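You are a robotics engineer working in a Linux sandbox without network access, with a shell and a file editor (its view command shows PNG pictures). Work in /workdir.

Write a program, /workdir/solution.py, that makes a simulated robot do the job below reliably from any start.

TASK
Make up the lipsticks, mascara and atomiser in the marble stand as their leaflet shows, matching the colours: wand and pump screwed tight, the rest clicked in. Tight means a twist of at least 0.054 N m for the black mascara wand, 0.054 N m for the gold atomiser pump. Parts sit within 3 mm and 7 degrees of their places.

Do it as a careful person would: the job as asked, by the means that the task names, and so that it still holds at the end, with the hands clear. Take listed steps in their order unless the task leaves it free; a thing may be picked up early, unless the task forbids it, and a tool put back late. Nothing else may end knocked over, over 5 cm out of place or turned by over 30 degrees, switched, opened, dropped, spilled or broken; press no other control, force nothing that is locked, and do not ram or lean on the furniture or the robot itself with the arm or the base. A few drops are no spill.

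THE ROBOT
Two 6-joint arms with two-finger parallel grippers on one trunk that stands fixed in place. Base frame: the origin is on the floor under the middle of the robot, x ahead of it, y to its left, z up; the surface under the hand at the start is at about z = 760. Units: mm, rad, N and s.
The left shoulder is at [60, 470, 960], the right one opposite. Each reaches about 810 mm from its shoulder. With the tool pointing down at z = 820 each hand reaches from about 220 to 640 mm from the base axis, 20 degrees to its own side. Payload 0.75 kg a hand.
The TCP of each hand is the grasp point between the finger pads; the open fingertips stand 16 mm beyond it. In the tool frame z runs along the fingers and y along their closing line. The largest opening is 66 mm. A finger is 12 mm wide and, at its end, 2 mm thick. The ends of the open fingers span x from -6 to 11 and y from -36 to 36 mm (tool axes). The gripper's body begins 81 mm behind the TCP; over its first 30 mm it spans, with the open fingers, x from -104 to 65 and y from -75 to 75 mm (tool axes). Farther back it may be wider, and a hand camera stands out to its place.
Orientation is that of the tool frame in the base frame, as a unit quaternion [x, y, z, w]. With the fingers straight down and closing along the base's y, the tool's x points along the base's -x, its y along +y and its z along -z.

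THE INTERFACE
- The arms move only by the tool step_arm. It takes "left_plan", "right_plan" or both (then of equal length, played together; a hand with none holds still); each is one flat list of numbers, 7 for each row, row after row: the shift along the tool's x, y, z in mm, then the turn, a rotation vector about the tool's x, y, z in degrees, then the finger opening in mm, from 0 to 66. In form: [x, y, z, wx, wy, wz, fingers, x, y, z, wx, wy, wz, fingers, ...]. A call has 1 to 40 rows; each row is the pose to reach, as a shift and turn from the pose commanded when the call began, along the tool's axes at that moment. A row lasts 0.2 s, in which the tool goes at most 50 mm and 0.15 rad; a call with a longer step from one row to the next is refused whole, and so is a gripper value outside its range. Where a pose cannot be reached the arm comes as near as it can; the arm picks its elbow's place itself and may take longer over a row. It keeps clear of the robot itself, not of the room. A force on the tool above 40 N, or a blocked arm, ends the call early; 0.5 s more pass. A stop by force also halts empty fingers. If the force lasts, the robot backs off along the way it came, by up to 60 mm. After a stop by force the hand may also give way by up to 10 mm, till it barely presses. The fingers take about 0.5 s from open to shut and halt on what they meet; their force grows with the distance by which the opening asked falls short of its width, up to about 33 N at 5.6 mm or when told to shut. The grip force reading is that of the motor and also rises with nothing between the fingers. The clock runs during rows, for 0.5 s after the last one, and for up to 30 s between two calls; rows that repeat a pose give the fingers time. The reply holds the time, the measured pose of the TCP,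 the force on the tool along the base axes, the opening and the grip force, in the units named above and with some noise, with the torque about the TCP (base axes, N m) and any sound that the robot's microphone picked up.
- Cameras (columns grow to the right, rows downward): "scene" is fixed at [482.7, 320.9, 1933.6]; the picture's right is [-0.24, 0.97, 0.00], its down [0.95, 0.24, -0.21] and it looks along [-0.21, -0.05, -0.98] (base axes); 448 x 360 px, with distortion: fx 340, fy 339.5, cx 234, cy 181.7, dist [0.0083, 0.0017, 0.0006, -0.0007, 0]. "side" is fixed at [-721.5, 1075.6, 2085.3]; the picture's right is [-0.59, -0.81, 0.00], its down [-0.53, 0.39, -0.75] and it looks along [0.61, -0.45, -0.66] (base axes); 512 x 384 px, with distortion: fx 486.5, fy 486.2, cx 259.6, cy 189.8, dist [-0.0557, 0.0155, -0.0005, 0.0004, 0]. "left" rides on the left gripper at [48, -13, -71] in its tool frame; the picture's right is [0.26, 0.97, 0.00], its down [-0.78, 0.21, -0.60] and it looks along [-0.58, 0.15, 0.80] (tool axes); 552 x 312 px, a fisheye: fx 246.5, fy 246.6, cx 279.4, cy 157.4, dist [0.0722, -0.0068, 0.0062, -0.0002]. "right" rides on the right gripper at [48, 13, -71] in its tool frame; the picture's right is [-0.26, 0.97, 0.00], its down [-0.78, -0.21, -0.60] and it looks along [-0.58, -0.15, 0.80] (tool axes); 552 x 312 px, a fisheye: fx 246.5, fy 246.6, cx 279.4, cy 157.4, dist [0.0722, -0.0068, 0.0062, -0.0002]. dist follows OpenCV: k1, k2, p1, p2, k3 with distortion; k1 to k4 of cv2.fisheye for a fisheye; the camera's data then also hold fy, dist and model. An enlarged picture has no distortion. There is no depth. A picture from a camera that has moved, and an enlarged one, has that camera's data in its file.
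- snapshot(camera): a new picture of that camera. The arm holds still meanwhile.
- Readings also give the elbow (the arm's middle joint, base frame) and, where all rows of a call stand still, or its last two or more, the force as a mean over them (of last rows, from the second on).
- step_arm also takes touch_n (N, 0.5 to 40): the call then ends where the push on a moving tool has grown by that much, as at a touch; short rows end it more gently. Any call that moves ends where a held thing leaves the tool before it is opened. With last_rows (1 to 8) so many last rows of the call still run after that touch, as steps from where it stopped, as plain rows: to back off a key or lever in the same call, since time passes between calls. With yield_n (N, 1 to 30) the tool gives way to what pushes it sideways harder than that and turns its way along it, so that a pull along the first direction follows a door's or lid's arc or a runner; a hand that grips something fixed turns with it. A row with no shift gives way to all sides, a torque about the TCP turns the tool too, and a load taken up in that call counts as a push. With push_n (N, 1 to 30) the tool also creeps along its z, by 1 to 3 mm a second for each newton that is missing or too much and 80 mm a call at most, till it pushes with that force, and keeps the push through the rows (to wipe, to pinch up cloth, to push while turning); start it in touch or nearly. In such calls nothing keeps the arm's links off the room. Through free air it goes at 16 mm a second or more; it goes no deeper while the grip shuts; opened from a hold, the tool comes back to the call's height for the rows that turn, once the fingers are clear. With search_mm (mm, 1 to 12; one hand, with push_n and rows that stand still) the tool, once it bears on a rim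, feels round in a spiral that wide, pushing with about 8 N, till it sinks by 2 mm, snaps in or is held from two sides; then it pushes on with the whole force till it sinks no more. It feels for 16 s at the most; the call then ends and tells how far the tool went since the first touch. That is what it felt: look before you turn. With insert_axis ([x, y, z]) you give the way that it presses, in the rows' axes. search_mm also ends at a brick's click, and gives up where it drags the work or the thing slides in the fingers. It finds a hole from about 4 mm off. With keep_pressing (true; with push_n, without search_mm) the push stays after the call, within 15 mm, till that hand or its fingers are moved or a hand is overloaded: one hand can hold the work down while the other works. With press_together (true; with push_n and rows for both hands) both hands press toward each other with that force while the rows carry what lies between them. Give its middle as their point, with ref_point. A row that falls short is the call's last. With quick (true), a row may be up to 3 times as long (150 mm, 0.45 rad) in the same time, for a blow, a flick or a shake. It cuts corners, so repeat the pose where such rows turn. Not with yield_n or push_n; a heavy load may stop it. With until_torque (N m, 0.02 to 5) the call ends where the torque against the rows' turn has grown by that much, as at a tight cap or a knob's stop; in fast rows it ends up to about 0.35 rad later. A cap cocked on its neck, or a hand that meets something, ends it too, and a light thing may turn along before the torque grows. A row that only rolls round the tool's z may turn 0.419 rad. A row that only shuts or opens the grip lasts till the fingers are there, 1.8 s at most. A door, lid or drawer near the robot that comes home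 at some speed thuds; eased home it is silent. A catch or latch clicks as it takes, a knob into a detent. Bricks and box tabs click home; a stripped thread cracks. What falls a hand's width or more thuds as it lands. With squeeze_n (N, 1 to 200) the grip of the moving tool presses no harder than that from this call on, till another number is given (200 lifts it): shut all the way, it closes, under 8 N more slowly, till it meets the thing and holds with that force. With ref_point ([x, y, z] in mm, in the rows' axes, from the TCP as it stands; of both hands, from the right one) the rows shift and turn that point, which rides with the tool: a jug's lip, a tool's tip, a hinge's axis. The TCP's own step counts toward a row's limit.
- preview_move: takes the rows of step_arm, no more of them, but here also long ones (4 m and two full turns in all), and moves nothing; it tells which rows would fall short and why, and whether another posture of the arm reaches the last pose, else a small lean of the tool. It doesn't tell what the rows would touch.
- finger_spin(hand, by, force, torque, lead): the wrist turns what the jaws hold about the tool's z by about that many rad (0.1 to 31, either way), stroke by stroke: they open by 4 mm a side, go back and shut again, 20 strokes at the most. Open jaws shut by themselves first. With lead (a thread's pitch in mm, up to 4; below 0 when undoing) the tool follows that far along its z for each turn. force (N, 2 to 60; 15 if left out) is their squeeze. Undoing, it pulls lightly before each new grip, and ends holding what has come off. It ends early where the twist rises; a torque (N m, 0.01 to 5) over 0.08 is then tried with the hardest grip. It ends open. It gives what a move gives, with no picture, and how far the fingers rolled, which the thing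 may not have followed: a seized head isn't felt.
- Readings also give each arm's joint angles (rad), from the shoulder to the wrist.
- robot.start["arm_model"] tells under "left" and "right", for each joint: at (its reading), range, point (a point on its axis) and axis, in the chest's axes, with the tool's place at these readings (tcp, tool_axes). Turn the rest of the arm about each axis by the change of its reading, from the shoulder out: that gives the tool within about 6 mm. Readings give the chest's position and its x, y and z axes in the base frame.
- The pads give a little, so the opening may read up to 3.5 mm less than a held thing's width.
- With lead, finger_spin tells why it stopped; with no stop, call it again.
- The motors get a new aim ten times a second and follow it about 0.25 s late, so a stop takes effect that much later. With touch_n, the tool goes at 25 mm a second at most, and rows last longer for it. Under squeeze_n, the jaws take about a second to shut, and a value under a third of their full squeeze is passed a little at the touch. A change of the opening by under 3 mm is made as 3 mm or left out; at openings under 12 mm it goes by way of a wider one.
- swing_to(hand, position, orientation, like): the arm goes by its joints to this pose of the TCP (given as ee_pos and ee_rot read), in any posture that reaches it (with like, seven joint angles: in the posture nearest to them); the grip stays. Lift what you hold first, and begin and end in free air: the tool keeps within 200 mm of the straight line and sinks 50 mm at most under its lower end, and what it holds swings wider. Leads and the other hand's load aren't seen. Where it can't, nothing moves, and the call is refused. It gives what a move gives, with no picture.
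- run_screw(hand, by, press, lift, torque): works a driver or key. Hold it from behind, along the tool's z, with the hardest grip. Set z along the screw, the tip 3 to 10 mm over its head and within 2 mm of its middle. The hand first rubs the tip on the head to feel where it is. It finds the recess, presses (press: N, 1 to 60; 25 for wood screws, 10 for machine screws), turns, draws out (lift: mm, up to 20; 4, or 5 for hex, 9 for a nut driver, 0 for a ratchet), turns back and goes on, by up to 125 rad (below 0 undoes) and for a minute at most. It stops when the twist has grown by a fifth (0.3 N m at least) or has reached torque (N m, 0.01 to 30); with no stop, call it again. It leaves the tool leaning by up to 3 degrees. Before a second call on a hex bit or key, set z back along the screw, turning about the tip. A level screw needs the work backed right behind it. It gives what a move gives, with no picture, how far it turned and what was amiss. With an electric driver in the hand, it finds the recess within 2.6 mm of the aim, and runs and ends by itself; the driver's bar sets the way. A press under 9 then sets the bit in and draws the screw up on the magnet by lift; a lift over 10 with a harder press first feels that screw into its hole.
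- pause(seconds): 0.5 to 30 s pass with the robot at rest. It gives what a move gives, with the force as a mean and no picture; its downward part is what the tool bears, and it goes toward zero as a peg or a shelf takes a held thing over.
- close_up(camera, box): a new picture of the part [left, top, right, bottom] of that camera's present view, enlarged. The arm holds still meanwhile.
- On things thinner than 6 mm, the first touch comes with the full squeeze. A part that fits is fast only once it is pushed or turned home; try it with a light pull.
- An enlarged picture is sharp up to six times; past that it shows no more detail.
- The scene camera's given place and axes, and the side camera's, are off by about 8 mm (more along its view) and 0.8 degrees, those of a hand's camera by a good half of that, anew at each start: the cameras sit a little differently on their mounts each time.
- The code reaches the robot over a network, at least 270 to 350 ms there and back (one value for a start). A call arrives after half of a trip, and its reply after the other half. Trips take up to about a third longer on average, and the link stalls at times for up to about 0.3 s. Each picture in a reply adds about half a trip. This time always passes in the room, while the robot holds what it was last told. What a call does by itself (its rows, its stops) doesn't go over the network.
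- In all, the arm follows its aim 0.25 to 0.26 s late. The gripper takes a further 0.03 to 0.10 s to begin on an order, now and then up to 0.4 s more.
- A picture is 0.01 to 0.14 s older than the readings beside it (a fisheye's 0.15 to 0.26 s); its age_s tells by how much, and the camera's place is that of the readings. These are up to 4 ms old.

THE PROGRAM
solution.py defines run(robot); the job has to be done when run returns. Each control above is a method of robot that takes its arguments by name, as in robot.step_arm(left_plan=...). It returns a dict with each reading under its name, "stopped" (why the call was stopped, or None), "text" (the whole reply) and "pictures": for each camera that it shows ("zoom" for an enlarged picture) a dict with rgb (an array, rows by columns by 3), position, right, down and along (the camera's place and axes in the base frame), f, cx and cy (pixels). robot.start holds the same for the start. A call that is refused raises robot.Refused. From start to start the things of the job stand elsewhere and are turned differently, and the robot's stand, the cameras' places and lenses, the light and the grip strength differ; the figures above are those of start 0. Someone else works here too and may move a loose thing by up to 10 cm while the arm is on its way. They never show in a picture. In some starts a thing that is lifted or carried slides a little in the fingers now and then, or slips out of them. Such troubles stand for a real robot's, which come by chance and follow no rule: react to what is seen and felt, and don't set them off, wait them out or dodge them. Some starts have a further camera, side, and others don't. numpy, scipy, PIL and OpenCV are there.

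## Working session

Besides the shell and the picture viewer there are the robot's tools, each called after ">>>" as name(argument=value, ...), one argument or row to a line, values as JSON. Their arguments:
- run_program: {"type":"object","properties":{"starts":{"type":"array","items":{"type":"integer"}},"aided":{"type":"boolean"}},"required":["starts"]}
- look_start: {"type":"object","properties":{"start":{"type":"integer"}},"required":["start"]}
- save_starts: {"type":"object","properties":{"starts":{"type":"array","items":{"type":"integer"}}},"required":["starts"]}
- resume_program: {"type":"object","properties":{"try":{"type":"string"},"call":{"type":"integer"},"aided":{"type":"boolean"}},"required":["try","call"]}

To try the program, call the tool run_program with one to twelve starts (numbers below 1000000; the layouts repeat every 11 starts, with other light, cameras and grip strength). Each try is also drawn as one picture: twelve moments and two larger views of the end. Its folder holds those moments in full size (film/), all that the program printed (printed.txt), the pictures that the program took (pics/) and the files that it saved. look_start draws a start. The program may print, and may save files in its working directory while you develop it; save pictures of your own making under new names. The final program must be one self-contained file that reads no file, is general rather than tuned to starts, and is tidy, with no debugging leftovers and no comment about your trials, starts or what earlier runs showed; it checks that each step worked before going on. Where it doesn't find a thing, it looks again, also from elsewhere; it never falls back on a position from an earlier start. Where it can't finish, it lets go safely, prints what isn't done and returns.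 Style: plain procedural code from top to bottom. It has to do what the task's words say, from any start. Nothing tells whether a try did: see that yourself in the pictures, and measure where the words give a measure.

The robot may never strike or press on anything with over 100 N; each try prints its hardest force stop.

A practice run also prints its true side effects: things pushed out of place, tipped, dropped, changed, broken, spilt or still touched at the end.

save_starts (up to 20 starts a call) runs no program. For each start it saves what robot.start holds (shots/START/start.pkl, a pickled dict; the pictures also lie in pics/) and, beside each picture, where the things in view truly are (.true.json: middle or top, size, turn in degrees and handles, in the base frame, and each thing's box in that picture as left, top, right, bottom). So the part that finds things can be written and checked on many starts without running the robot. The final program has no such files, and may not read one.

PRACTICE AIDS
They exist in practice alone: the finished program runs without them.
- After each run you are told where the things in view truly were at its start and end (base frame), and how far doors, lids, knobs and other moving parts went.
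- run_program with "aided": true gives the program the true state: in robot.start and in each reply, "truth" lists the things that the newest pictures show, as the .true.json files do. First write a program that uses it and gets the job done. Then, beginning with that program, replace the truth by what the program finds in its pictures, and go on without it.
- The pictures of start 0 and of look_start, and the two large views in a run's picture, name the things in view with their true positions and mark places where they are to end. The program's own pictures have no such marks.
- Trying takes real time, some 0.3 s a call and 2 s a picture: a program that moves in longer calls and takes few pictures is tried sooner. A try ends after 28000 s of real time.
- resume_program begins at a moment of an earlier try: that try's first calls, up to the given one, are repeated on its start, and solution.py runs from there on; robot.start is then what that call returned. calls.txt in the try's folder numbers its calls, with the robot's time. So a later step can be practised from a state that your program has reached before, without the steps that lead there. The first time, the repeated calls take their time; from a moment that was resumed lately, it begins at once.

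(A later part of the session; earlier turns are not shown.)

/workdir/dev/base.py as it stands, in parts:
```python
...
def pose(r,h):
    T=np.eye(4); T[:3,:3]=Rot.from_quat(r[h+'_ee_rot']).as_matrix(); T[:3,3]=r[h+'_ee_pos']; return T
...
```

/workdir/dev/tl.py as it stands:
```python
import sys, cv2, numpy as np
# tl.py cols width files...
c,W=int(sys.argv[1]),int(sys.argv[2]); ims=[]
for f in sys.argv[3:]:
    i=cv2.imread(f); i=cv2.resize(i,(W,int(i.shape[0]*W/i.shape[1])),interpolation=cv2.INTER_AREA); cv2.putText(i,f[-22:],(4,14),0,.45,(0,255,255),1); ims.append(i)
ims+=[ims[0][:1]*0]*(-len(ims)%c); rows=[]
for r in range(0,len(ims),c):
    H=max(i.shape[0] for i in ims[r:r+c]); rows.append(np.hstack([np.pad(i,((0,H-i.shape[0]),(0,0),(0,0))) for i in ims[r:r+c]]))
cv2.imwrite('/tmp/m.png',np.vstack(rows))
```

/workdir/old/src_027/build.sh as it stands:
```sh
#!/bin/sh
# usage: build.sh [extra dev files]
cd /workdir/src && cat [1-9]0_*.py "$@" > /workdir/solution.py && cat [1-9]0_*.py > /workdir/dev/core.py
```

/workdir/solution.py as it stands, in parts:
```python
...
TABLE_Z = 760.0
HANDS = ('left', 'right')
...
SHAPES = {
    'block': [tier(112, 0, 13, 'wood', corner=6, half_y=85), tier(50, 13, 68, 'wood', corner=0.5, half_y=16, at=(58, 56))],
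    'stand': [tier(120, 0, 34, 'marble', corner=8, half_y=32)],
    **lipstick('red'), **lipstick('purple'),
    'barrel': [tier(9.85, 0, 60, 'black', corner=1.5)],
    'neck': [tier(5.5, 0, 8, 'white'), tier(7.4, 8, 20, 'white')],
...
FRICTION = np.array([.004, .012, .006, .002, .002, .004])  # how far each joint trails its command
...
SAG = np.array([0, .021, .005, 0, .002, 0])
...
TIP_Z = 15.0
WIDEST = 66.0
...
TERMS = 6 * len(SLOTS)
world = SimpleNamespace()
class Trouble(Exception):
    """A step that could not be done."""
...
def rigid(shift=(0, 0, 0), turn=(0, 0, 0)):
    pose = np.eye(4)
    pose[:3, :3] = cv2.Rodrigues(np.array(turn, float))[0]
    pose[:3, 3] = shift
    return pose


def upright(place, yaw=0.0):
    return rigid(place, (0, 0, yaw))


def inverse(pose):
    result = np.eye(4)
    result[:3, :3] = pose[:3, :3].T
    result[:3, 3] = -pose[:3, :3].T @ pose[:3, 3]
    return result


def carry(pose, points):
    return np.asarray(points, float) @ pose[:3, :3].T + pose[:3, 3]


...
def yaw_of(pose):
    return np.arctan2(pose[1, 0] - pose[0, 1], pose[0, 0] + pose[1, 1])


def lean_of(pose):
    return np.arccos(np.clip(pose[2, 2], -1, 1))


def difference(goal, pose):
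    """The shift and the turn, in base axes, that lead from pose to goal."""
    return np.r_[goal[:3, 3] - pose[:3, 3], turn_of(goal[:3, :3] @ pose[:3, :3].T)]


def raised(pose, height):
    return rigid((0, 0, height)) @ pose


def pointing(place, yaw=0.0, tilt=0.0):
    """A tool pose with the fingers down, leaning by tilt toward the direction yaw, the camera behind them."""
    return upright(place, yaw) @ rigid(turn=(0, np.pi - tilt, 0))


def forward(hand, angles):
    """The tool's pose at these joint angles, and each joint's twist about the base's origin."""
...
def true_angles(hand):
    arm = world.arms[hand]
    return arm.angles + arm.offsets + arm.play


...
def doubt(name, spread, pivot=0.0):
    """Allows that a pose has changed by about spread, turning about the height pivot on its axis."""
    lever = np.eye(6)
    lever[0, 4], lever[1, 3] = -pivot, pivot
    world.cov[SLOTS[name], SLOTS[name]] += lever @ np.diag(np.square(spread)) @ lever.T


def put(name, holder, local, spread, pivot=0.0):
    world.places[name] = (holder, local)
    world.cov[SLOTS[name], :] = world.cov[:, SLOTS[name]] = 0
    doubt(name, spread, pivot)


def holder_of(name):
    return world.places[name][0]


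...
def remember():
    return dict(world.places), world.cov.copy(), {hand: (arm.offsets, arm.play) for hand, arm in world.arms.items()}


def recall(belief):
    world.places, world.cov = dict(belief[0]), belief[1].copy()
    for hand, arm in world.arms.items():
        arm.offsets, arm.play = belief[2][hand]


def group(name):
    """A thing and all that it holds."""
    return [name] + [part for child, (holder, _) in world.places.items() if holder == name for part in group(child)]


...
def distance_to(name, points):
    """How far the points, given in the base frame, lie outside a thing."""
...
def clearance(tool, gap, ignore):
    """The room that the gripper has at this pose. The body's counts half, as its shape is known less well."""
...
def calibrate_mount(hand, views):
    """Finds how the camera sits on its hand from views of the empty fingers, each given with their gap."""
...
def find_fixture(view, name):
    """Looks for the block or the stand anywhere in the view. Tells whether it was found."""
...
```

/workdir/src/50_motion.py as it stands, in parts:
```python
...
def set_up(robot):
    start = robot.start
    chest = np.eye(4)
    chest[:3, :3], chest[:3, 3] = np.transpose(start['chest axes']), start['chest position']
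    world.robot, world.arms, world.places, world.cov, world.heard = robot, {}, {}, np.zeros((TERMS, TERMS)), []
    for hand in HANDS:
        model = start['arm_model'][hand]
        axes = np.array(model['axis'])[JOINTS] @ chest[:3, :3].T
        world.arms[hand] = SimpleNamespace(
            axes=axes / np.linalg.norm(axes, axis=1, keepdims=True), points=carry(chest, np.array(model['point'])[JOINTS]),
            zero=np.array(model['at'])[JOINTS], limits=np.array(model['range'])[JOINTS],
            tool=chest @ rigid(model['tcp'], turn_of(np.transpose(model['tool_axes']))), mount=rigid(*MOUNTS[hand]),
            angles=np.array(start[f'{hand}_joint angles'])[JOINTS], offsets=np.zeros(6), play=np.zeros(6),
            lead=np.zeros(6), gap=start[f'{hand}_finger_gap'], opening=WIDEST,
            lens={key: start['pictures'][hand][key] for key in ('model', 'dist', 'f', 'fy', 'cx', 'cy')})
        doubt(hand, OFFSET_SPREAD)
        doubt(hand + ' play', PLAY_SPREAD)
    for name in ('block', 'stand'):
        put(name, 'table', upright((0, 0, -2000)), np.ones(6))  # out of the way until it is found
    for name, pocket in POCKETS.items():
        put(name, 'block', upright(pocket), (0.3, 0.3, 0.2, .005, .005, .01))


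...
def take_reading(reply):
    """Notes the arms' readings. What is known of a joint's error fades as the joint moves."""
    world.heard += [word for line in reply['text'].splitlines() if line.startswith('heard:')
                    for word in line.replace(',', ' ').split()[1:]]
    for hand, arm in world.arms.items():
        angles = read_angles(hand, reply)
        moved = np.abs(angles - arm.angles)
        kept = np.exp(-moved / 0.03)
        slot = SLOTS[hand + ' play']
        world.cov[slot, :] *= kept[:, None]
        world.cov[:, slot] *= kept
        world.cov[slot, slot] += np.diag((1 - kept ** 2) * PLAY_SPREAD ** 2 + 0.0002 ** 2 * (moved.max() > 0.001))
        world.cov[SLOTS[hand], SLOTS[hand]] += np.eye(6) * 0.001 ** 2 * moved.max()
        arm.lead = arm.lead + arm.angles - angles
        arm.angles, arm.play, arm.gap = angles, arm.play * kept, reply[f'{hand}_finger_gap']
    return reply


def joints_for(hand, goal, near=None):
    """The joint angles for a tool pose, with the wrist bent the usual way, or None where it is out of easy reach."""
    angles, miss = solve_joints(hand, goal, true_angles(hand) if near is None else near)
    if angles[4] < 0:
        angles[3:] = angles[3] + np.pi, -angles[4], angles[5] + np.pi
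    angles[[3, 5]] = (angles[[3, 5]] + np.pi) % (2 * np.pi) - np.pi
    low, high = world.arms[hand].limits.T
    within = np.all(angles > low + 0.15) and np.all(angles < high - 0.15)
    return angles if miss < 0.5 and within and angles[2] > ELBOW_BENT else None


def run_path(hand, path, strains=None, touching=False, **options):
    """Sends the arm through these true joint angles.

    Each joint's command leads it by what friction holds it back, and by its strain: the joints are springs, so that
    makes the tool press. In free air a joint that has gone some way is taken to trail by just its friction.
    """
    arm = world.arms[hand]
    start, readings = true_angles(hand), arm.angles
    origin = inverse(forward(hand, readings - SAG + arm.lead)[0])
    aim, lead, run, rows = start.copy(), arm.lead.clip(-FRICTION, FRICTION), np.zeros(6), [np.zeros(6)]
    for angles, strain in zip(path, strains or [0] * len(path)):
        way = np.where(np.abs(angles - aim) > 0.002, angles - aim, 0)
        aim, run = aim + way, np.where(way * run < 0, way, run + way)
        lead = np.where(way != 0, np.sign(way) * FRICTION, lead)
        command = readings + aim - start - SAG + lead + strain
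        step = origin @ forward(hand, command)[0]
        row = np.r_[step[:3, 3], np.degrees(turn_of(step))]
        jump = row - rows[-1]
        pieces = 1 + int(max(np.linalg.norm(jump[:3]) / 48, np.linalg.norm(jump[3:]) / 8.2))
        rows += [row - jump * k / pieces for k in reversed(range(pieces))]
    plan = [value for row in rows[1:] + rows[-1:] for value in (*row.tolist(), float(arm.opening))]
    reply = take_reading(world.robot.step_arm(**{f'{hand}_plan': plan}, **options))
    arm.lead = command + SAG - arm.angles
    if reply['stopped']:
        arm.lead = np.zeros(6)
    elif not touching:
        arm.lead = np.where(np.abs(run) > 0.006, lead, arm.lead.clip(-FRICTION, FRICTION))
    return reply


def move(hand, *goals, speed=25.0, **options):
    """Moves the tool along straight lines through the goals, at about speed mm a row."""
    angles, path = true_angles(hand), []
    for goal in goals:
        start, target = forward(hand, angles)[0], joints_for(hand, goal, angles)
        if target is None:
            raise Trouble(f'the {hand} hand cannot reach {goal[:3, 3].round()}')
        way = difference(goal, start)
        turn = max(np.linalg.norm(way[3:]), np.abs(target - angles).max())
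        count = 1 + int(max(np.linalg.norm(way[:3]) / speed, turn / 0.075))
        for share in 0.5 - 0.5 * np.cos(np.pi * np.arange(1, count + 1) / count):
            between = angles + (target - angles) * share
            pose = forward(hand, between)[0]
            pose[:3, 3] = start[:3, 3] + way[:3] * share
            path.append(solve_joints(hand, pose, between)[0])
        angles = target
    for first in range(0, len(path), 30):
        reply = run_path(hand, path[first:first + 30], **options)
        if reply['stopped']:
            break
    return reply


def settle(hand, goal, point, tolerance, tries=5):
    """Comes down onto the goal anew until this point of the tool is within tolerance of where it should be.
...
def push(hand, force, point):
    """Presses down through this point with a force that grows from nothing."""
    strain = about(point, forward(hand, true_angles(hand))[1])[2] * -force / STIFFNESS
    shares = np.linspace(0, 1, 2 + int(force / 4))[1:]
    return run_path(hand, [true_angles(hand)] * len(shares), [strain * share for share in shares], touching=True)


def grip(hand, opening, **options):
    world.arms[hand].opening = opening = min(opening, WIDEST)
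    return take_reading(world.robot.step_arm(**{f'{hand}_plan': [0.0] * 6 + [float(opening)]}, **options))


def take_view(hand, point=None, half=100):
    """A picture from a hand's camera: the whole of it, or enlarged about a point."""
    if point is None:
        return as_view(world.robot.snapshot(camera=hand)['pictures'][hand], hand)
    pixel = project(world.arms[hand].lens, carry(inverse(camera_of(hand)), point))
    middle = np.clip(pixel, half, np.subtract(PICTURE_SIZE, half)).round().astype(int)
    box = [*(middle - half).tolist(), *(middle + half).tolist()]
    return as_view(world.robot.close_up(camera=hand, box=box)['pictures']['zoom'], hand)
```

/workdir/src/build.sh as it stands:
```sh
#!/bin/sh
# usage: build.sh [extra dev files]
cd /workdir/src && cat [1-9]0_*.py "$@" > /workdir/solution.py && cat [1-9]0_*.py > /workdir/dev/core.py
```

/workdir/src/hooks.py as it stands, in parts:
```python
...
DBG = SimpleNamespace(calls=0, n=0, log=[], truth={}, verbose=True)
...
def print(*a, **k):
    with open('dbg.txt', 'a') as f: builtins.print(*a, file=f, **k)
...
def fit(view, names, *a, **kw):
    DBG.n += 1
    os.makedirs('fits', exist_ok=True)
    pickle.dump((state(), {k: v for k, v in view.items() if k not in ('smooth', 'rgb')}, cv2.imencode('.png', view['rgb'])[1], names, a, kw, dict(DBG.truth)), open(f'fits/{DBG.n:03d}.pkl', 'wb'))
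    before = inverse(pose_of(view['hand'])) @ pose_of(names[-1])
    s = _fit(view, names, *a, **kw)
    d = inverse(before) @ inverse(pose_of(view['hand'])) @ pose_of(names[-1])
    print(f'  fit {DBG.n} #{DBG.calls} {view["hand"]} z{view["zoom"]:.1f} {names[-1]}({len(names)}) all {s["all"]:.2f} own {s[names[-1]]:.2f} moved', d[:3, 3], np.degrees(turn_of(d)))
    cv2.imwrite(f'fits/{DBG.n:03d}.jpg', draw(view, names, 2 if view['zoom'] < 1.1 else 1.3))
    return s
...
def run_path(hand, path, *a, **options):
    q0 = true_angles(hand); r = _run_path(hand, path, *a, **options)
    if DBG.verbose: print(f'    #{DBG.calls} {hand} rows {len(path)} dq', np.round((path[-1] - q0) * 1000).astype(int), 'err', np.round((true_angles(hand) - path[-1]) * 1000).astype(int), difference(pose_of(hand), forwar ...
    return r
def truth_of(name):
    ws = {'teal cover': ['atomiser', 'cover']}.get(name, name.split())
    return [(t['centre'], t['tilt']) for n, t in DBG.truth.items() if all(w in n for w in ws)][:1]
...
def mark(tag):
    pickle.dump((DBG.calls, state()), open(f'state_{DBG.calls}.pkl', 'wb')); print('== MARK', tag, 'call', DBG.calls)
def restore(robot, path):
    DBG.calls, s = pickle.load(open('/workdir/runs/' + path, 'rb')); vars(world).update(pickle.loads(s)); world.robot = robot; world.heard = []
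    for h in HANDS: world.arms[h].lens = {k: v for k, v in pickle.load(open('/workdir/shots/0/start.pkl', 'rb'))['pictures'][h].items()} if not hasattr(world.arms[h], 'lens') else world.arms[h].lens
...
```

```bash
cd /workdir/runs; grep -H '^  fit' 015_start?/dbg.txt 019_start?/dbg.txt | grep 'left z1.0' | grep -E '(refill|cover|neck)\(1\)' | cut -c1-150; grep -H '^  fit' 015_start?/dbg.txt 019_start?/dbg.txt | grep -E 'all 0.[012]' | grep -v '(1)' | cut -c1-150
```

```text
015_start0/dbg.txt:  fit 83 #212 left z1.0 red refill(1) all 0.43 own 0.43 moved [ 0.11 -0.3   0.01] [-0.   -0.02 -0.14]
015_start0/dbg.txt:  fit 100 #251 left z1.0 purple refill(1) all 0.16 own 0.16 moved [-0.04 -0.29  0.05] [ 0.01 -0.   -0.  ]
015_start0/dbg.txt:  fit 117 #293 left z1.0 red cover(1) all 0.13 own 0.13 moved [-0.08 -0.09  0.03] [0.   0.   0.01]
015_start0/dbg.txt:  fit 134 #332 left z1.0 purple cover(1) all 0.26 own 0.26 moved [-0.37 -1.37  0.32] [ 0.   -0.    0.12]
015_start0/dbg.txt:  fit 151 #375 left z1.0 neck(1) all 0.27 own 0.27 moved [-0.07 -0.05  0.01] [ 0.    0.   -0.01]
015_start1/dbg.txt:  fit 83 #211 left z1.0 red refill(1) all 0.21 own 0.21 moved [-0.06  0.06 -0.02] [-0.    0.   -0.04]
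015_start1/dbg.txt:  fit 100 #252 left z1.0 purple refill(1) all 0.39 own 0.39 moved [ 0.16 -0.18  0.03] [ 0.01 -0.01  0.05]
015_start1/dbg.txt:  fit 117 #292 left z1.0 red cover(1) all 0.42 own 0.42 moved [ 0.05  0.17 -0.02] [-0.01 -0.01 -0.03]
015_start1/dbg.txt:  fit 134 #333 left z1.0 purple cover(1) all 0.51 own 0.51 moved [-0.04  0.29 -0.07] [-0.03 -0.02  0.11]
015_start1/dbg.txt:  fit 151 #380 left z1.0 neck(1) all 0.43 own 0.43 moved [ 0.1   0.41 -0.04] [-0.01 -0.01 -0.  ]
015_start2/dbg.txt:  fit 83 #209 left z1.0 red refill(1) all 0.30 own 0.30 moved [-0.04  0.05 -0.01] [-0.   -0.01 -0.  ]
015_start2/dbg.txt:  fit 100 #248 left z1.0 purple refill(1) all 0.15 own 0.15 moved [-0.05  0.23 -0.05] [ 0.01 -0.   -0.02]
015_start2/dbg.txt:  fit 117 #288 left z1.0 red cover(1) all 0.47 own 0.47 moved [-0.27  1.38 -0.26] [-0.03 -0.    0.03]
015_start2/dbg.txt:  fit 134 #327 left z1.0 purple cover(1) all 0.59 own 0.59 moved [ 0.78 -0.64  0.34] [ 0.03 -0.01 -0.05]
015_start2/dbg.txt:  fit 151 #366 left z1.0 neck(1) all 0.35 own 0.35 moved [ 0.19 -0.93  0.4 ] [-0.03 -0.01 -0.01]
019_start4/dbg.txt:  fit 66 #202 left z1.0 red refill(1) all 0.15 own 0.15 moved [-0.36  0.34  0.02] [-0.02 -0.    0.08]
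019_start5/dbg.txt:  fit 72 #245 left z1.0 red refill(1) all 0.00 own 0.00 moved [0. 0. 0.] [-0. -0.  0.]
015_start0/dbg.txt:  fit 141 #352 left z1.6 purple cover(9) all 0.29 own 0.14 moved [-0.22  0.21 -0.01] [0.18 0.03 0.01]
015_start0/dbg.txt:  fit 158 #391 left z1.6 neck(10) all 0.29 own 0.00 moved [ 0. -0.  0.] [ 0.  0. -0.]
015_start0/dbg.txt:  fit 159 #394 left z1.0 neck(14) all 0.24 own 0.00 moved [-2.88  0.61 -0.1 ] [ 0.13  0.64 -0.06]
019_start5/dbg.txt:  fit 71 #245 left z1.0 barrel(13) all 0.06 own 0.13 moved [-0.68  0.05 -0.14] [0.02 0.1  0.01]
019_start5/dbg.txt:  fit 73 #247 left z1.0 red refill(14) all 0.04 own 0.00 moved [-0.03  0.03  0.  ] [0. 0. 0.]
```

```bash
cd /workdir/runs; python3 ../dev/tl.py 2 760 015_start0/fits/100.jpg 015_start0/fits/117.jpg 015_start0/fits/151.jpg 015_start0/fits/158.jpg 019_start5/fits/071.jpg 019_start5/fits/070.jpg; grep -B12 -A8 'fit 71 ' 019_start5/dbg.txt | cut -c1-220
```

```text
grasp red refill right [8.4  2.09 0.26]
  fit 65 #228 right z1.0 barrel(14) all 0.65 own 0.00 moved [ 0.16 -0.3  -0.43] [-0.03 -0.02  0.02]
  fit 66 #230 right z1.0 red refill(14) all 0.65 own 0.45 moved [ 0.46 -0.02 -0.09] [ 0.   -0.07  0.05]
at grasp [-0.82  0.08 -0.82  0.    0.    0.  ]
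  fit 67 #236 right z1.6 red refill(1) all 0.54 own 0.54 moved [-0.3   1.32  0.97] [0.3  0.86 0.01]
in hand [12.69  0.77 46.18] 14.6
  fit 68 #238 right z1.0 red refill(14) all 0.67 own 0.69 moved [ 0.15 -0.05  0.23] [-0.02  0.3   0.  ]
set down [-4.47  1.14 -1.16 -0.01 -0.    0.01]
  fit 69 #242 right z1.0 barrel(13) all 0.66 own 0.56 moved [0.05 0.07 0.13] [ 0.01 -0.02 -0.03]
  fit 70 #242 right z1.0 red refill(1) all 0.36 own 0.36 moved [ 0.95 -2.06  0.01] [-0.01 -0.   -0.01]
   #243 step_arm TEXT ['stops so far: 1, the hardest at 40 N', 'stopped in row 6 (right hand): the force on the tool passed its limit at 40 N (the readings are from after the']
grasp red refill left [9.97 0.52 0.  ]
  fit 71 #245 left z1.0 barrel(13) all 0.06 own 0.13 moved [-0.68  0.05 -0.14] [0.02 0.1  0.01]
  fit 72 #245 left z1.0 red refill(1) all 0.00 own 0.00 moved [0. 0. 0.] [-0. -0.  0.]
  fit 73 #247 left z1.0 red refill(14) all 0.04 own 0.00 moved [-0.03  0.03  0.  ] [0. 0. 0.]
at grasp [ -69.32  -28.16 -110.33    0.01    0.01   -0.11]
Traceback (most recent call last):
  File "solution.py", line 1070, in run
    try: experiment(Proxy(robot))
         ~~~~~~~~~~^^^^^^^^^^^^^^
  File "solution.py", line 1080, in experiment
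```

View /tmp/m.png

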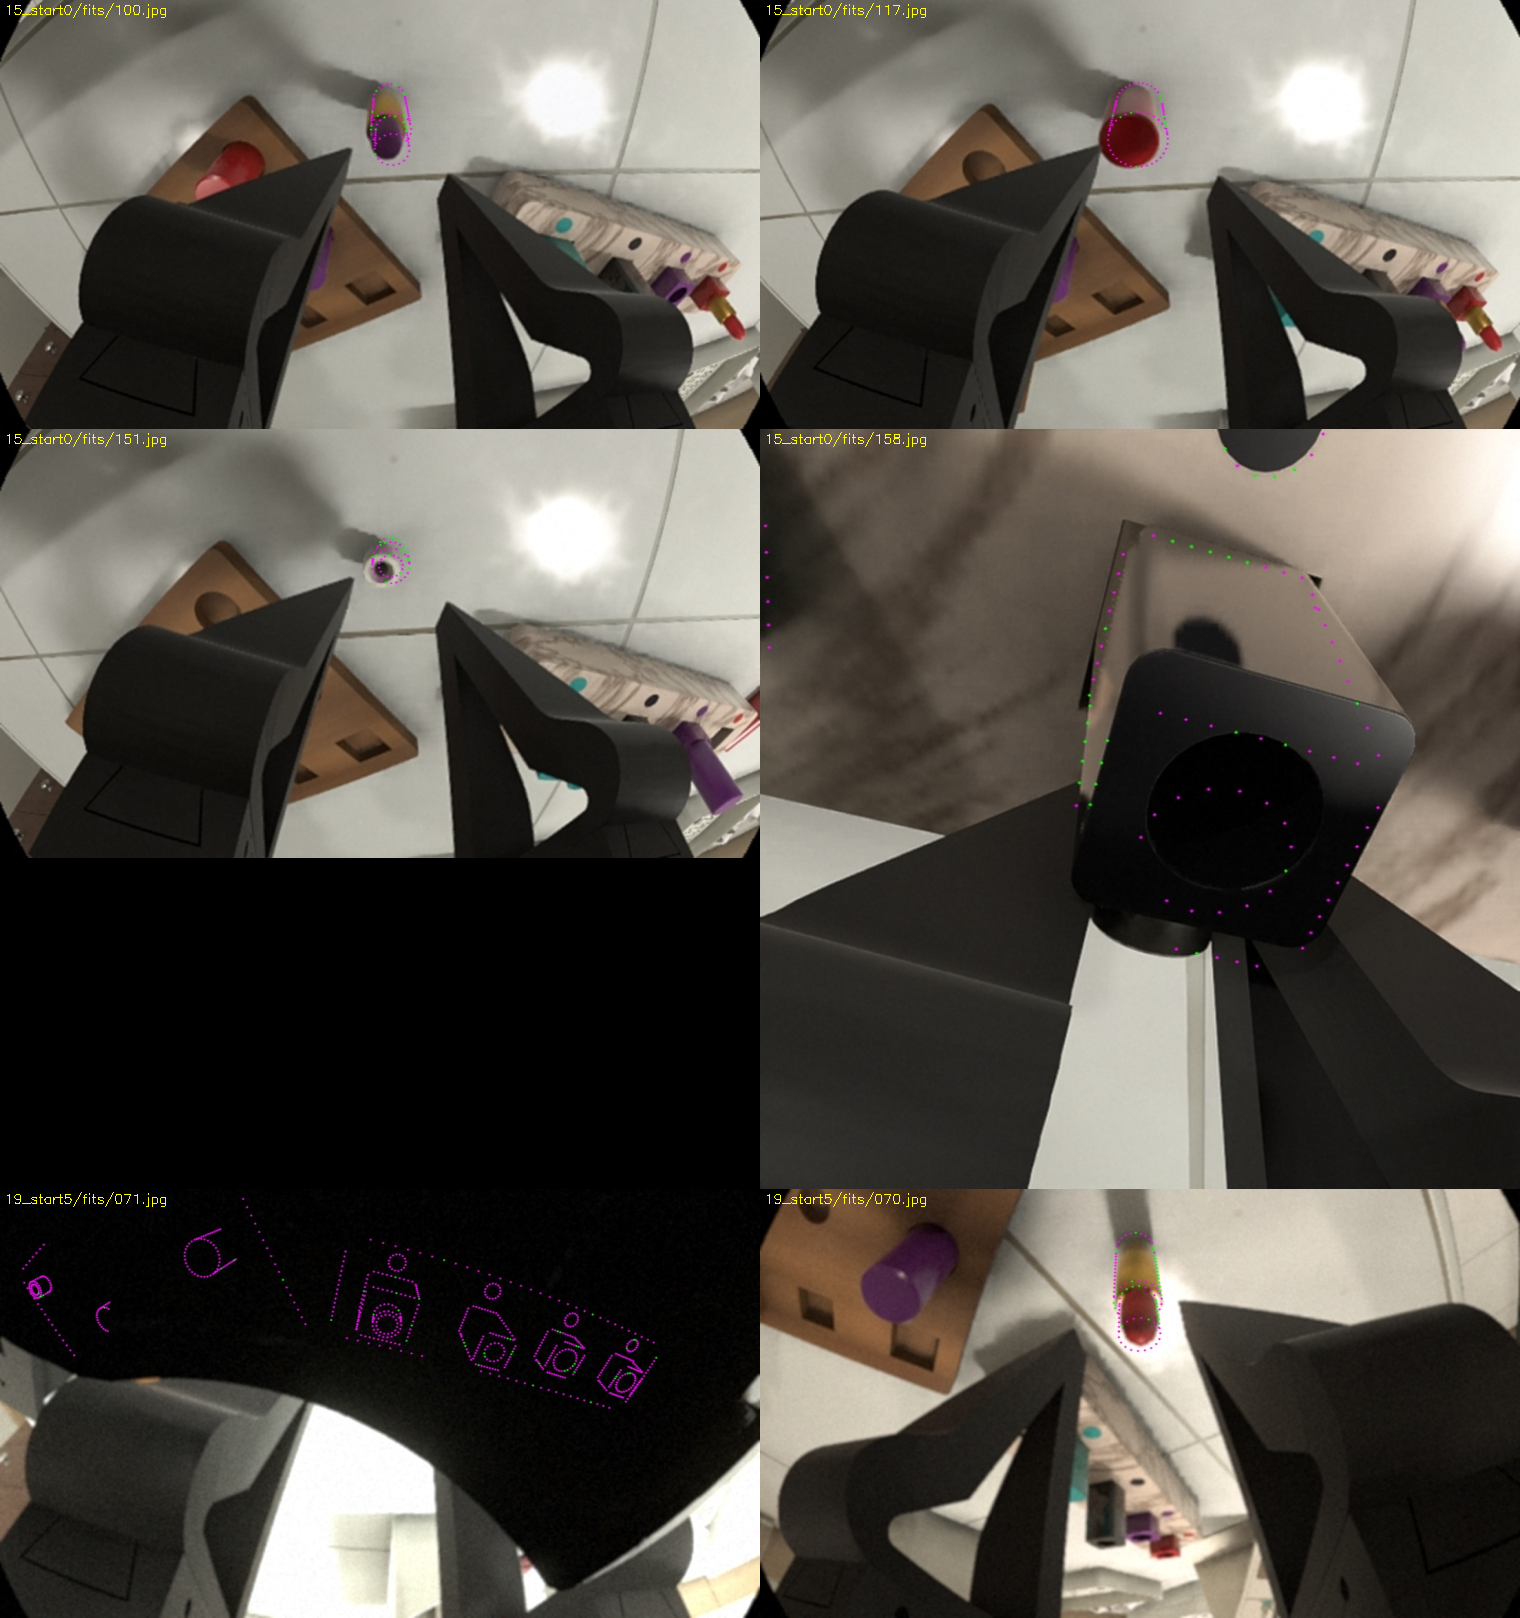

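```bash
cd /workdir/src; python3 - <<'EOF'
s=open('50_motion.py').read()
s=s.replace("""    world.robot, world.arms, world.places, world.cov, world.heard = robot, {}, {}, np.zeros((TERMS, TERMS)), []
""","""    world.robot, world.arms, world.places, world.cov = robot, {}, {}, np.zeros((TERMS, TERMS))
    world.heard, world.fast = [], set()
""")
s=s.replace("""        arm.angles, arm.play, arm.gap = angles, arm.play * kept, reply[f'{hand}_finger_gap']
    return reply
""","""        arm.angles, arm.play, arm.gap = angles, arm.play * kept, reply[f'{hand}_finger_gap']
    return reply


def send(hand, rows, **options):
    \"\"\"Plays these shifts and turns, and makes sure that nothing stopped them and nothing was lost.\"\"\"
    arm = world.arms[hand]
    plan = [float(value) for row in rows for value in (*row, arm.opening)]
    reply = take_reading(world.robot.step_arm(**{f'{hand}_plan': plan}, **options))
    if reply['stopped']:
        arm.lead = np.zeros(6)
        raise Trouble(reply['stopped'])
    if len(group(hand)) > 1 and arm.gap < 5:
        raise Trouble(f'the {group(hand)[1]} has slipped out')
    return reply
""")
s=s.replace("def run_path(hand, path, strains=None, touching=False, **options):","def run_path(hand, path, strains=None, touching=False):")
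s=s.replace("""    plan = [value for row in rows[1:] + rows[-1:] for value in (*row.tolist(), float(arm.opening))]
    reply = take_reading(world.robot.step_arm(**{f'{hand}_plan': plan}, **options))
    arm.lead = command + SAG - arm.angles
    if reply['stopped']:
        arm.lead = np.zeros(6)
    elif not touching:
        arm.lead = np.where(np.abs(run) > 0.006, lead, arm.lead.clip(-FRICTION, FRICTION))
    return reply
""","""    arm.lead = command + SAG - readings
    send(hand, rows[1:] + rows[-1:])
    if not touching:
        arm.lead = np.where(np.abs(run) > 0.006, lead, arm.lead.clip(-FRICTION, FRICTION))
""")
s=s.replace("def move(hand, *goals, speed=25.0, **options):","def move(hand, *goals, speed=25.0, touching=False):")
s=s.replace("""        reply = run_path(hand, path[first:first + 30], **options)
        if reply['stopped']:
            break
    return reply
""","""        run_path(hand, path[first:first + 30], touching=touching)
""")
s=s.replace("""    return run_path(hand, [true_angles(hand)] * len(shares), [strain * share for share in shares], touching=True)


def grip(hand, opening, **options):
    world.arms[hand].opening = opening = min(opening, WIDEST)
    return take_reading(world.robot.step_arm(**{f'{hand}_plan': [0.0] * 6 + [float(opening)]}, **options))
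""","""    run_path(hand, [true_angles(hand)] * len(shares), [strain * share for share in shares], touching=True)


def relax(hand):
    \"\"\"Lays each joint's command on the joint, so that the arm neither presses nor creeps.\"\"\"
    run_path(hand, [true_angles(hand)] * 2, [-world.arms[hand].lead.clip(-FRICTION, FRICTION)] * 2, touching=True)


def roll(hand, by):
    \"\"\"Turns the wrist alone, about the tool's z. Gives the torque against that turn, with the joint's friction.\"\"\"
    count = 1 + int(abs(by) / 0.25)
    world.arms[hand].lead[5] -= by
    reply = send(hand, [(0, 0, 0, 0, 0, np.degrees(by * (k + 1) / count)) for k in range(count)])
    return -np.sign(by) * np.dot(reply[f'{hand}_ft_torque'], pose_of(hand)[:3, 2])


def grip(hand, opening, squeeze=200):
    world.arms[hand].opening = min(opening, WIDEST)
    send(hand, [np.zeros(6)], squeeze_n=squeeze)
""")
open('50_motion.py','w').write(s)
EOF
cat > 60_steps.py <<'EOF'
# ---------------------------------------------------------------- looking

LOOKOUTS = {'right': ((370, -95, 965), (345, -20, 930)), 'left': ((420, 180, 950), (380, 110, 920))}
FIXTURES = {'right': 'block', 'left': 'stand'}


def kind(name):
    return name if name == 'teal cover' else name.split()[-1]


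def other_hand(hand):
    return HANDS[hand == 'left']


def fixture_of(name):
    return next((fixture for fixture in FIXTURES.values() if name in group(fixture)), None)


def scenery():
    return [name for fixture in FIXTURES.values() if pose_of(fixture)[2, 3] > 0 for name in group(fixture)]


def middle_of(name):
    return carry(pose_of(name), (0, 0, SHAPES[name][-1].top / 2))


def survey():
    for hand in HANDS:
        move(hand, pointing(LOOKOUTS[hand][0]), speed=30)
    for hand in HANDS:
        views = []
        for opening in (66, 44, 22):
            grip(hand, opening)
            views.append((take_view(hand), world.arms[hand].gap))
        calibrate_mount(hand, views)
        grip(hand, 66)
        if not find_fixture(take_view(hand), FIXTURES[hand]):
            raise Trouble(f'no {FIXTURES[hand]}')
    for hand in HANDS:
        move(hand, pointing(LOOKOUTS[hand][1], 0.5 if hand == 'right' else -0.5))
        view = take_view(hand)
        fit(view, group(FIXTURES[hand]), spread=10)
        fit(view, scenery(), spread=20)
        move(hand, pointing(LOOKOUTS[hand][0]))


def observe(hand, name, point=None, spread=6, half=100):
    """Takes a picture and corrects the belief by it. Gives the share of each thing's outline that it shows."""
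    view = take_view(hand, point, half)
    return fit(view, [*(other for other in scenery() if other != name), name], spread)


def expect(shares, name, least):
    if shares[name] < least:
        raise Trouble(f'the {name} is not where it was')


def look_at_held(hand, name):
    """Finds how the part lies in the fingers, allowing for more and more sliding until its outline fits."""
    view, before, tries = take_view(hand, middle_of(name)), remember(), []
    for slide in (1, 3, 6):
        recall(before)
        doubt(name, slide * np.array([1, 0.5, 2, .02, .03, .01]), GRIP_HEIGHTS[kind(name)])
        tries.append((fit(view, [name], spread=5 + 3 * slide)[name] - 0.02 * slide, remember()))
        if tries[-1][0] > 0.3:
            break
    recall(max(tries, key=lambda tried: tried[0])[1])


# ---------------------------------------------------------------- taking and setting down

PAD = np.array([2.5, 0, TIP_Z - 6])  # the point between the pads that is put on a part's axis
GRIP_HEIGHTS = {'case': 32, 'refill': 39, 'cover': 33, 'barrel': 48, 'neck': 18, 'wand': 78, 'flask': 43, 'pump': 65,
                'teal cover': 17}
TRAVEL_Z = 902.0  # the height of the tool at which it, and a standing part in it, clear all that stands about
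PARKS = {'right': pointing((330, -220, 935), 0.5), 'left': pointing((370, 300, 935), -0.3)}


def aloft(tool):
    return raised(tool, max(0, TRAVEL_Z - tool[2, 3]))


def park(hand):
    if np.linalg.norm(difference(PARKS[hand], pose_of(hand))[:3]) > 25:
        move(hand, aloft(pose_of(hand)), PARKS[hand])


def heading_of(tool):
    return np.arctan2(tool[1, 2] - tool[1, 0], tool[0, 2] - tool[0, 0])


def bearing(hand, place):
    x, y = place[:2] - world.arms[hand].points[1, :2]
    return np.arctan2(y, x)


def width_at(name, height=None):
    return 2 * next(prism.half[0] for prism in SHAPES[name] if prism.top >= (height or GRIP_HEIGHTS[kind(name)]))


def hold(name, yaw, tilt, roll=0.0):
    """The tool's pose in the frame of a part that it holds."""
    return pointing((0, 0, GRIP_HEIGHTS[kind(name)]), yaw, tilt) @ rigid(turn=(0, 0, roll)) @ rigid(-PAD)


def choose_hold(hand, name, tilts):
    """The best way for this hand to take the part, or None where it cannot."""
    part, options = pose_of(name), []
    for tilt in np.radians(tilts):
        for yaw in np.radians(np.arange(0, 360, 30 if SHAPES[name][0].round else 90)):
            tool = part @ hold(name, yaw, tilt)
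            angles = joints_for(hand, tool)
            if angles is not None and angles[4] > 0.3 and joints_for(hand, aloft(tool)) is not None:
                room = clearance(tool, width_at(name) + 14, [name])
                facing = np.cos(yaw + yaw_of(part) - (0.5 if hand == 'right' else -0.3))
                if room > 0:
                    options.append((min(room, 5) + facing - 6 * tilt + min(angles[2], 1.0) * 4, yaw, tilt))
    return hold(name, *max(options)[1:]) if options else None


def choose_spot():
    """A free place on the table that both hands reach, well back from its edge."""
    spots = np.array([(x, y, TABLE_Z + 5) for x in range(280, 400, 10) for y in range(-60, 170, 10)], float)
    room = np.minimum(distance_to('block', spots), distance_to('stand', spots))
    right, left = (np.linalg.norm(spots[:, :2] - world.arms[hand].points[1, :2], axis=1) for hand in ('right', 'left'))
    cost = 10 * (45 - room).clip(0) + 5 * (right - 590).clip(0) + 5 * (left - 555).clip(0) - spots[:, 0]
    return spots[cost.argmin()] - (0, 0, 5)


def check_place(hand, name):
    """Makes sure by a picture that a part which is about to be taken is still there."""
    view, before = take_view(hand), remember()
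    shares = fit(view, scenery(), spread=6)
    if fixture_of(name) is None:
        doubt(name, (3, 3, 0, 0, 0, .05))
        shares = fit(view, [name], spread=15)
    if shares[fixture_of(name) or name] < 0.2:
        recall(before)
        raise Trouble(f'the {name} is not where it was')


def reach_round(hand, name, held):
    """Comes down over a part until it stands between the open fingers."""
    height = carry(held, PAD)[2]
    world.arms[hand].opening = width_at(name, height) + 14

    def goal(above):
        return raised(pose_of(name) @ held, above)

    park(other_hand(hand))
    move(hand, aloft(pose_of(hand)), aloft(goal(45)))
    check_place(hand, name)
    move(hand, goal(45))
    check_place(hand, name)
    top = SHAPES[name][-1].top - height + 12
    move(hand, goal(top), speed=10)
    observe(hand, name, spread=3)
    settle(hand, goal(top), PAD, 1.5)
    move(hand, goal(0), speed=6)
    settle(hand, goal(0), PAD, 1.2, tries=3)
    print('at grasp', difference(goal(0), pose_of(hand)))


def take(hand, name, held):
    reach_round(hand, name, held)
    grip(hand, 0)
    if abs(world.arms[hand].gap - width_at(name) + 1.5) > 4:
        raise Trouble(f'the {hand} hand missed the {name}')
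    if fixture_of(name):
        doubt(fixture_of(name), (1, 1, 0, 0, 0, .005))
    put(name, hand, inverse(pose_of(hand)) @ pose_of(name), (0.5, 0.8, 0.5, .02, .01, .03), GRIP_HEIGHTS[kind(name)])
    move(hand, raised(pose_of(hand), 12), speed=4)
    move(hand, raised(pose_of(hand), 65 if name in THREADED else 50), speed=15)
    look_at_held(hand, name)
    print('in hand', world.places[name][1][:3, 3], world.arms[hand].gap)


def tool_for(name, part):
    """The tool pose that brings a held part to this pose."""
    return part @ inverse(world.places[name][1])


def set_down(hand, name):
    """Stands the held part on the table for the left hand to take from above."""
    spot, options, inward = choose_spot(), [], 1 if hand == 'right' else -1
    for heading in inward * np.radians(np.arange(0, 121, 15)):
        yaw = heading - heading_of(tool_for(name, np.eye(4)))
        tool = tool_for(name, upright(spot, yaw))
        if joints_for(hand, tool) is not None and joints_for(hand, aloft(tool)) is not None:
            options.append((min(clearance(tool, width_at(name) + 14, [name]), 5) + np.cos(heading - inward), yaw))
    if not options:
        raise Trouble(f'the {hand} hand cannot stand the {name} on the table')
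    part = upright(spot, max(options)[1])
    move(hand, aloft(pose_of(hand)), aloft(tool_for(name, part)), raised(tool_for(name, part), 25))
    look_at_held(hand, name)
    observe(hand, name)
    move(hand, raised(tool_for(name, part), 8), speed=8)
    move(hand, raised(tool_for(name, part), -1.5), speed=3, touching=True)
    print('set down', difference(part, pose_of(name)))
    put(name, 'table', upright((*pose_of(name)[:2, 3], 0), yaw_of(pose_of(name))), (2, 2, 0.1, .002, .002, .05))
    grip(hand, width_at(name) + 14)
    move(hand, raised(pose_of(hand), 45), speed=10)
    check_place(hand, name)


# ---------------------------------------------------------------- putting the parts together

# For each part, in the leaflet's order: what takes it, where along that, and the heights of its foot there when it
# is home and when it meets the mouth.
SEATS = {'red case': ('stand', -90, 12, 34), 'purple case': ('stand', -30, 12, 34), 'barrel': ('stand', 30, 12, 34),
         'flask': ('stand', 90, 12, 34), 'red refill': ('red case', 0, 16, 38), 'purple refill': ('purple case', 0, 16, 38),
         'red cover': ('red refill', 0, 22, 60), 'purple cover': ('purple refill', 0, 22, 60), 'neck': ('barrel', 0, 52, 60),
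         'wand': ('neck', 0, -40, 20), 'pump': ('flask', 0, 8, 62), 'teal cover': ('pump', 0, 58, 73)}
THREADED = {'wand': 74, 'pump': 50}  # the height at which the fingers turn them
THREAD_LENGTH = 6
TIGHT = 0.054  # N m


def seat_pose(name, height, yaw=0.0):
    holder, along = SEATS[name][:2]
    return pose_of(holder) @ upright((along, 0, height), yaw)


def foot_of(name):
    """Where the part's foot is, from the axis of its seat."""
    return carry(inverse(seat_pose(name, 0)), pose_of(name)[:3, 3])


def rest_height(name):
    """How deep a part goes into its seat before it is pressed or screwed."""
    return SEATS[name][2] + (THREAD_LENGTH if name in THREADED else 0 if SEATS[name][0] == 'stand' else 1.5)


def facing_yaw(name):
    """The held part's turn on its seat at which the fingers stand in line with the row of sockets."""
    across = yaw_of(pose_of('stand')) - np.copysign(np.pi / 2, np.sin(yaw_of(pose_of('stand'))))
    yaw = across - heading_of(tool_for(name, seat_pose(name, 0)))
    return yaw if SHAPES[name][0].round else np.round(yaw / (np.pi / 2)) * np.pi / 2


def bring_over(hand, name, yaw):
    def over(height):
        return tool_for(name, seat_pose(name, height, yaw))

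    entry = SEATS[name][3]
    top = max(pose_of(part)[2, 3] + SHAPES[part][-1].top for part in scenery()) + 20
    move(hand, raised(pose_of(hand), max(0, top - pose_of(name)[2, 3])),
         over(max(entry + 22, top - seat_pose(name, 0)[2, 3])))
    look_at_held(hand, name)
    expect(observe(hand, name), 'stand', 0.2)
    move(hand, over(entry + 22), speed=15)
    expect(observe(hand, name), 'stand', 0.2)


def lower(hand, name, yaw, look):
    """Lowers the held part into its seat in short steps, drawing back and aiming anew whenever it meets something."""
    level, end, random = SEATS[name][3], rest_height(name), np.random.default_rng(0)

    def over(height, aside=(0, 0)):
        return tool_for(name, seat_pose(name, height, yaw) @ rigid((*aside, 0)))

    for attempt in range(10):
        aside = random.normal(0, 0.7, 2) * (attempt > 2)
        move(hand, over(level + 5), speed=6)
        look()
        if level == SEATS[name][3]:
            settle(hand, over(level + 3, aside), world.places[name][1][:3, 3], 0.8)
        print('  aimed', name, foot_of(name), np.degrees(lean_of(pose_of(name))).round(1))
        stride = 5
        while level > end + 2.5:
            move(hand, over(max(level - stride, end - 1), aside), speed=3, touching=True)
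            print('  lowered', foot_of(name))
            if foot_of(name)[2] > max(level - stride / 2, end + 2.5):
                break
            level, stride, aside = foot_of(name)[2], 9, (0, 0)
        else:
            return
        if SEATS[name][0] == 'stand' and level < SEATS[name][3] - 3:
            return  # it has entered, and slides down by itself once it is let go
    raise Trouble(f'the {name} does not go in')


def click_in(hand, name):
    """Presses the held part, harder and harder, until it is heard to click."""
    for force in (12, 22, 30, 36):
        if 'snap' not in world.heard:
            push(hand, force, pose_of(name)[:3, 3])
            print('  pushed', force, foot_of(name), world.heard)
    if 'snap' in world.heard:
        world.fast.add(name)
    relax(hand)


def let_go(hand, name):
    """Opens the fingers, draws back, and sees at what height the part has come to rest."""
    holder, along, home, _ = SEATS[name]
    yaw, height = yaw_of(inverse(pose_of(holder)) @ pose_of(name)), foot_of(name)[2]
    heights = [home] if name in world.fast else [rest_height(name), max(height, home)]
    put(name, holder, upright((along, 0, height), yaw), np.ones(6))
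    grip(hand, world.arms[hand].gap + 16)
    doubt('stand', (0.7, 0.7, 0, 0, 0, .004))
    move(hand, raised(pose_of(hand), 12), speed=4)
    move(hand, raised(pose_of(hand), 38), speed=15)
    view, before, tries = take_view(hand, middle_of(name), 130), remember(), []
    for height in heights:
        recall(before)
        put(name, holder, upright((along, 0, height), yaw), (0.3, 0.3, 0.3 if name in world.fast else 2, .01, .01, .02))
        tries.append((fit(view, [*(other for other in scenery() if other != name), name], spread=5)[name], remember()))
    recall(max(tries, key=lambda tried: tried[0])[1])
    print('seated', name, foot_of(name), [round(t[0], 2) for t in tries], truth_of(name))


def insert(hand, name):
    def look():
        doubt(name, (0.5, 0.2, 0.5, .005, .015, .005), GRIP_HEIGHTS[kind(name)])
        observe(hand, name, middle_of(name), spread=4)

    yaw = facing_yaw(name)
    bring_over(hand, name, yaw)
    mark('hover ' + name)
    world.heard.clear()
    lower(hand, name, yaw, look)
    if SEATS[name][0] != 'stand':
        click_in(hand, name)
    let_go(hand, name)


def slanted_turns(hand, name, part, held):
    """The turns of a long part about its axis that the slanting tool can give it here: cost, turn and joints of each."""
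    options, outward = [], 1 if hand == 'right' else -1
    for swerve in np.radians(np.arange(-45, 46, 7.5)):
        x, y = (part @ held)[:2, 2]
        yaw = bearing(hand, part[:3, 3]) + swerve - np.arctan2(y, x)
        tool = part @ upright((0, 0, 0), yaw) @ held
        low = joints_for(hand, tool)
        high = None if low is None else joints_for(hand, raised(tool, 80), low)
        if high is not None and min(low[4], high[4]) > 0.3 and np.abs(high - low).max() < 1 and high[2] > 0.75:
            room = clearance(tool, width_at(name) + 14, [name])
            if room > 3:
                ease = min(room, 10) / 10 + min(low[4], high[4], 0.5) + 3 * min(high[2], 1) + 0.3 * outward * swerve
                options.append((-ease, yaw, low))
    return options


def plan_transfer(name):
    """The wand and the pump don't stand by themselves, so one hand has to reach both places, by slanting the tool."""
    for tilt in np.radians(np.arange(30, 76, 5)):
        held = hold(name, 0, tilt, np.pi)
        for hand in HANDS:
            ends = slanted_turns(hand, name, seat_pose(name, SEATS[name][2]), held)
            plans = [(cost + more + 0.3 * np.abs(first - last).max(), yaw)
                     for cost, yaw, first in slanted_turns(hand, name, pose_of(name), held) for more, _, last in ends]
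            if plans:
                print('transfer', name, hand, np.degrees(tilt))
                return hand, upright((0, 0, 0), min(plans)[1]) @ held
    raise Trouble(f'neither hand reaches both the {name} and its seat')


def watch(hand, point):
    """Brings a hand's camera to where it sees this point from the side."""
    heading = bearing(hand, point)
    world.arms[hand].opening = WIDEST
    for distance in range(190, 400, 20):
        tool = pointing((*(point[:2] - distance * np.array([np.cos(heading), np.sin(heading)])), 915), heading, 0.4)
        angles = joints_for(hand, tool)
        if angles is not None and angles[2] > 0.8:
            return move(hand, aloft(pose_of(hand)), tool)
    raise Trouble(f'the {hand} hand cannot look at the stand')


def thread_in(hand, name):
    """Leads the stem into its bottle, while the other hand's camera watches from the side."""
    other = other_hand(hand)

    def look():
        doubt(name, (0.5, 0.2, 0.5, .005, .015, .005), GRIP_HEIGHTS[kind(name)])
        observe(other, name, carry(pose_of(name), (0, 0, 25)), spread=4, half=70)
        observe(hand, name, middle_of(name), spread=3)

    ends = slanted_turns(hand, name, seat_pose(name, SEATS[name][2]), tool_for(name, np.eye(4)))
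    if not ends:
        raise Trouble(f'the {hand} hand cannot bring the {name} to its seat')
    yaw = min((cost + 0.3 * np.abs(angles - true_angles(hand)).max(), yaw) for cost, yaw, angles in ends)[1]
    bring_over(hand, name, yaw)
    watch(other, seat_pose(name, 0)[:3, 3])
    observe(other, name)
    look()
    mark('hover ' + name)
    lower(hand, name, yaw, look)
    let_go(hand, name)
    observe(other, name, middle_of(name), spread=4, half=70)
    print('  from the side', foot_of(name))


def screw_tight(name):
    """Turns the part in strokes of the wrist. The light squeeze limits the twist: once it is tight, the fingers slip."""
    hand, stroke, twists = 'left', 2.8, []
    arm, width, part = world.arms[hand], width_at(name, THREADED[name]), pose_of(name)
    held = pointing((0, 0, THREADED[name]), bearing(hand, part[:3, 3]) - yaw_of(part)) @ rigid((0, 0, -PAD[2]))
    reach_round(hand, name, held)
    relax(hand)
    mark('round ' + name)
    friction = np.mean([roll(hand, 0.2) for _ in range(6)])
    for count in range(12):
        roll(hand, arm.angles[5] - stroke / 2)
        grip(hand, 0, squeeze=12 + 4 * max(0, count - 8))
        if abs(arm.gap - width) > 4:
            raise Trouble(f'the {hand} hand missed the {name}')
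        for _ in range(5):
            twists.append(roll(hand, stroke / 5) - friction)
            if np.mean(twists[-3:]) > 1.6 * TIGHT and len(twists) >= 3:
                world.fast.add(name)
                break
        grip(hand, width + 10)
        print('  stroke', count, round(friction, 3), np.round(twists[-5:], 2), arm.gap)
        if name in world.fast:
            break
    holder, along, home, _ = SEATS[name]
    put(name, holder, upright((along, 0, home)), (0.3, 0.3, 2, .01, .01, .02))
    move(hand, raised(pose_of(hand), 50), speed=10)
    observe(hand, name, middle_of(name), spread=4)
    print('screwed', name, foot_of(name), truth_of(name))


def fetch(name):
    if name in THREADED:
        hand, held = plan_transfer(name)
        return take(hand, name, held)
    ways = [('left', (0,)), ('right', (15, 25, 35, 45)), ('left', (15, 25, 35, 45))]
    for hand, tilts in ways[holder_of(name) == 'block':]:
        held = choose_hold(hand, name, tilts)
        if held is not None:
            return take(hand, name, held)
    raise Trouble(f'the {name} is out of reach')


def deliver(hand, name):
    if name in THREADED:
        thread_in(hand, name)
    elif hand == 'left' and world.places[name][1][2, 2] < -0.97:
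        insert(hand, name)
    else:
        set_down(hand, name)


def advance(name):
    """Does the next step for a part, going by where it is."""
    holder = holder_of(name)
    if holder in HANDS:
        deliver(holder, name)
    elif holder != SEATS[name][0] or foot_of(name)[2] > rest_height(name) + 3:
        fetch(name)
    elif holder == 'stand':
        world.fast.add(name)
    elif name in THREADED:
        screw_tight(name)
    else:
        fetch(name)
EOF
cat > x2.py <<'EOF'
def experiment(robot):
    DBG.verbose = False; DBG.current='wand'
    restore(robot,'022_start2/state_441.pkl'); DBG.calls=616
    take_reading(robot.start); world.arms['left'].lead=np.array([2,0,7,-3,-2,-20])/1000
    grip('left',34); put('wand','neck',upright((0,0,-40)),(.3,.3,.5,.01,.01,.02)); move('left',raised(pose_of('left'),50),speed=10)
    observe('left','wand')
    for name in ('pump','teal cover'):
        DBG.current=name
        for i in range(8):
            if name not in world.fast: advance(name); mark(f'{name} {holder_of(name)}')
    park('left'); park('right')
EOF
sed -i 's/world.heard = \[\]$/world.heard = []; world.fast = getattr(world, "fast", set())/' hooks.py
python3 - <<'EOF'
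s=open('/workdir/src/hooks.py').read()
s=s.replace("""all {s["all"]:.2f} own {s[names[-1]]:.2f} moved'""","""all {s["all"]:.2f} own {s[names[-1]]:.2f} B {s.get("block",-1):.2f} S {s.get("stand",-1):.2f} moved'""")
s=s.replace("""difference(pose_of(hand), forward(hand, path[-1])[0])[:3].round(1), 'F', r[hand + '_ft_force'], 'f', '')""","""difference(pose_of(hand), forward(hand, path[-1])[0])[:3].round(1), 'F', DBG.last[hand + '_ft_force'])""")
open('/workdir/src/hooks.py','w').write(s)
EOF
./build.sh hooks.py x2.py; python3 -c "import ast;ast.parse(open('/workdir/solution.py').read())"
```

```text
(no output)
```

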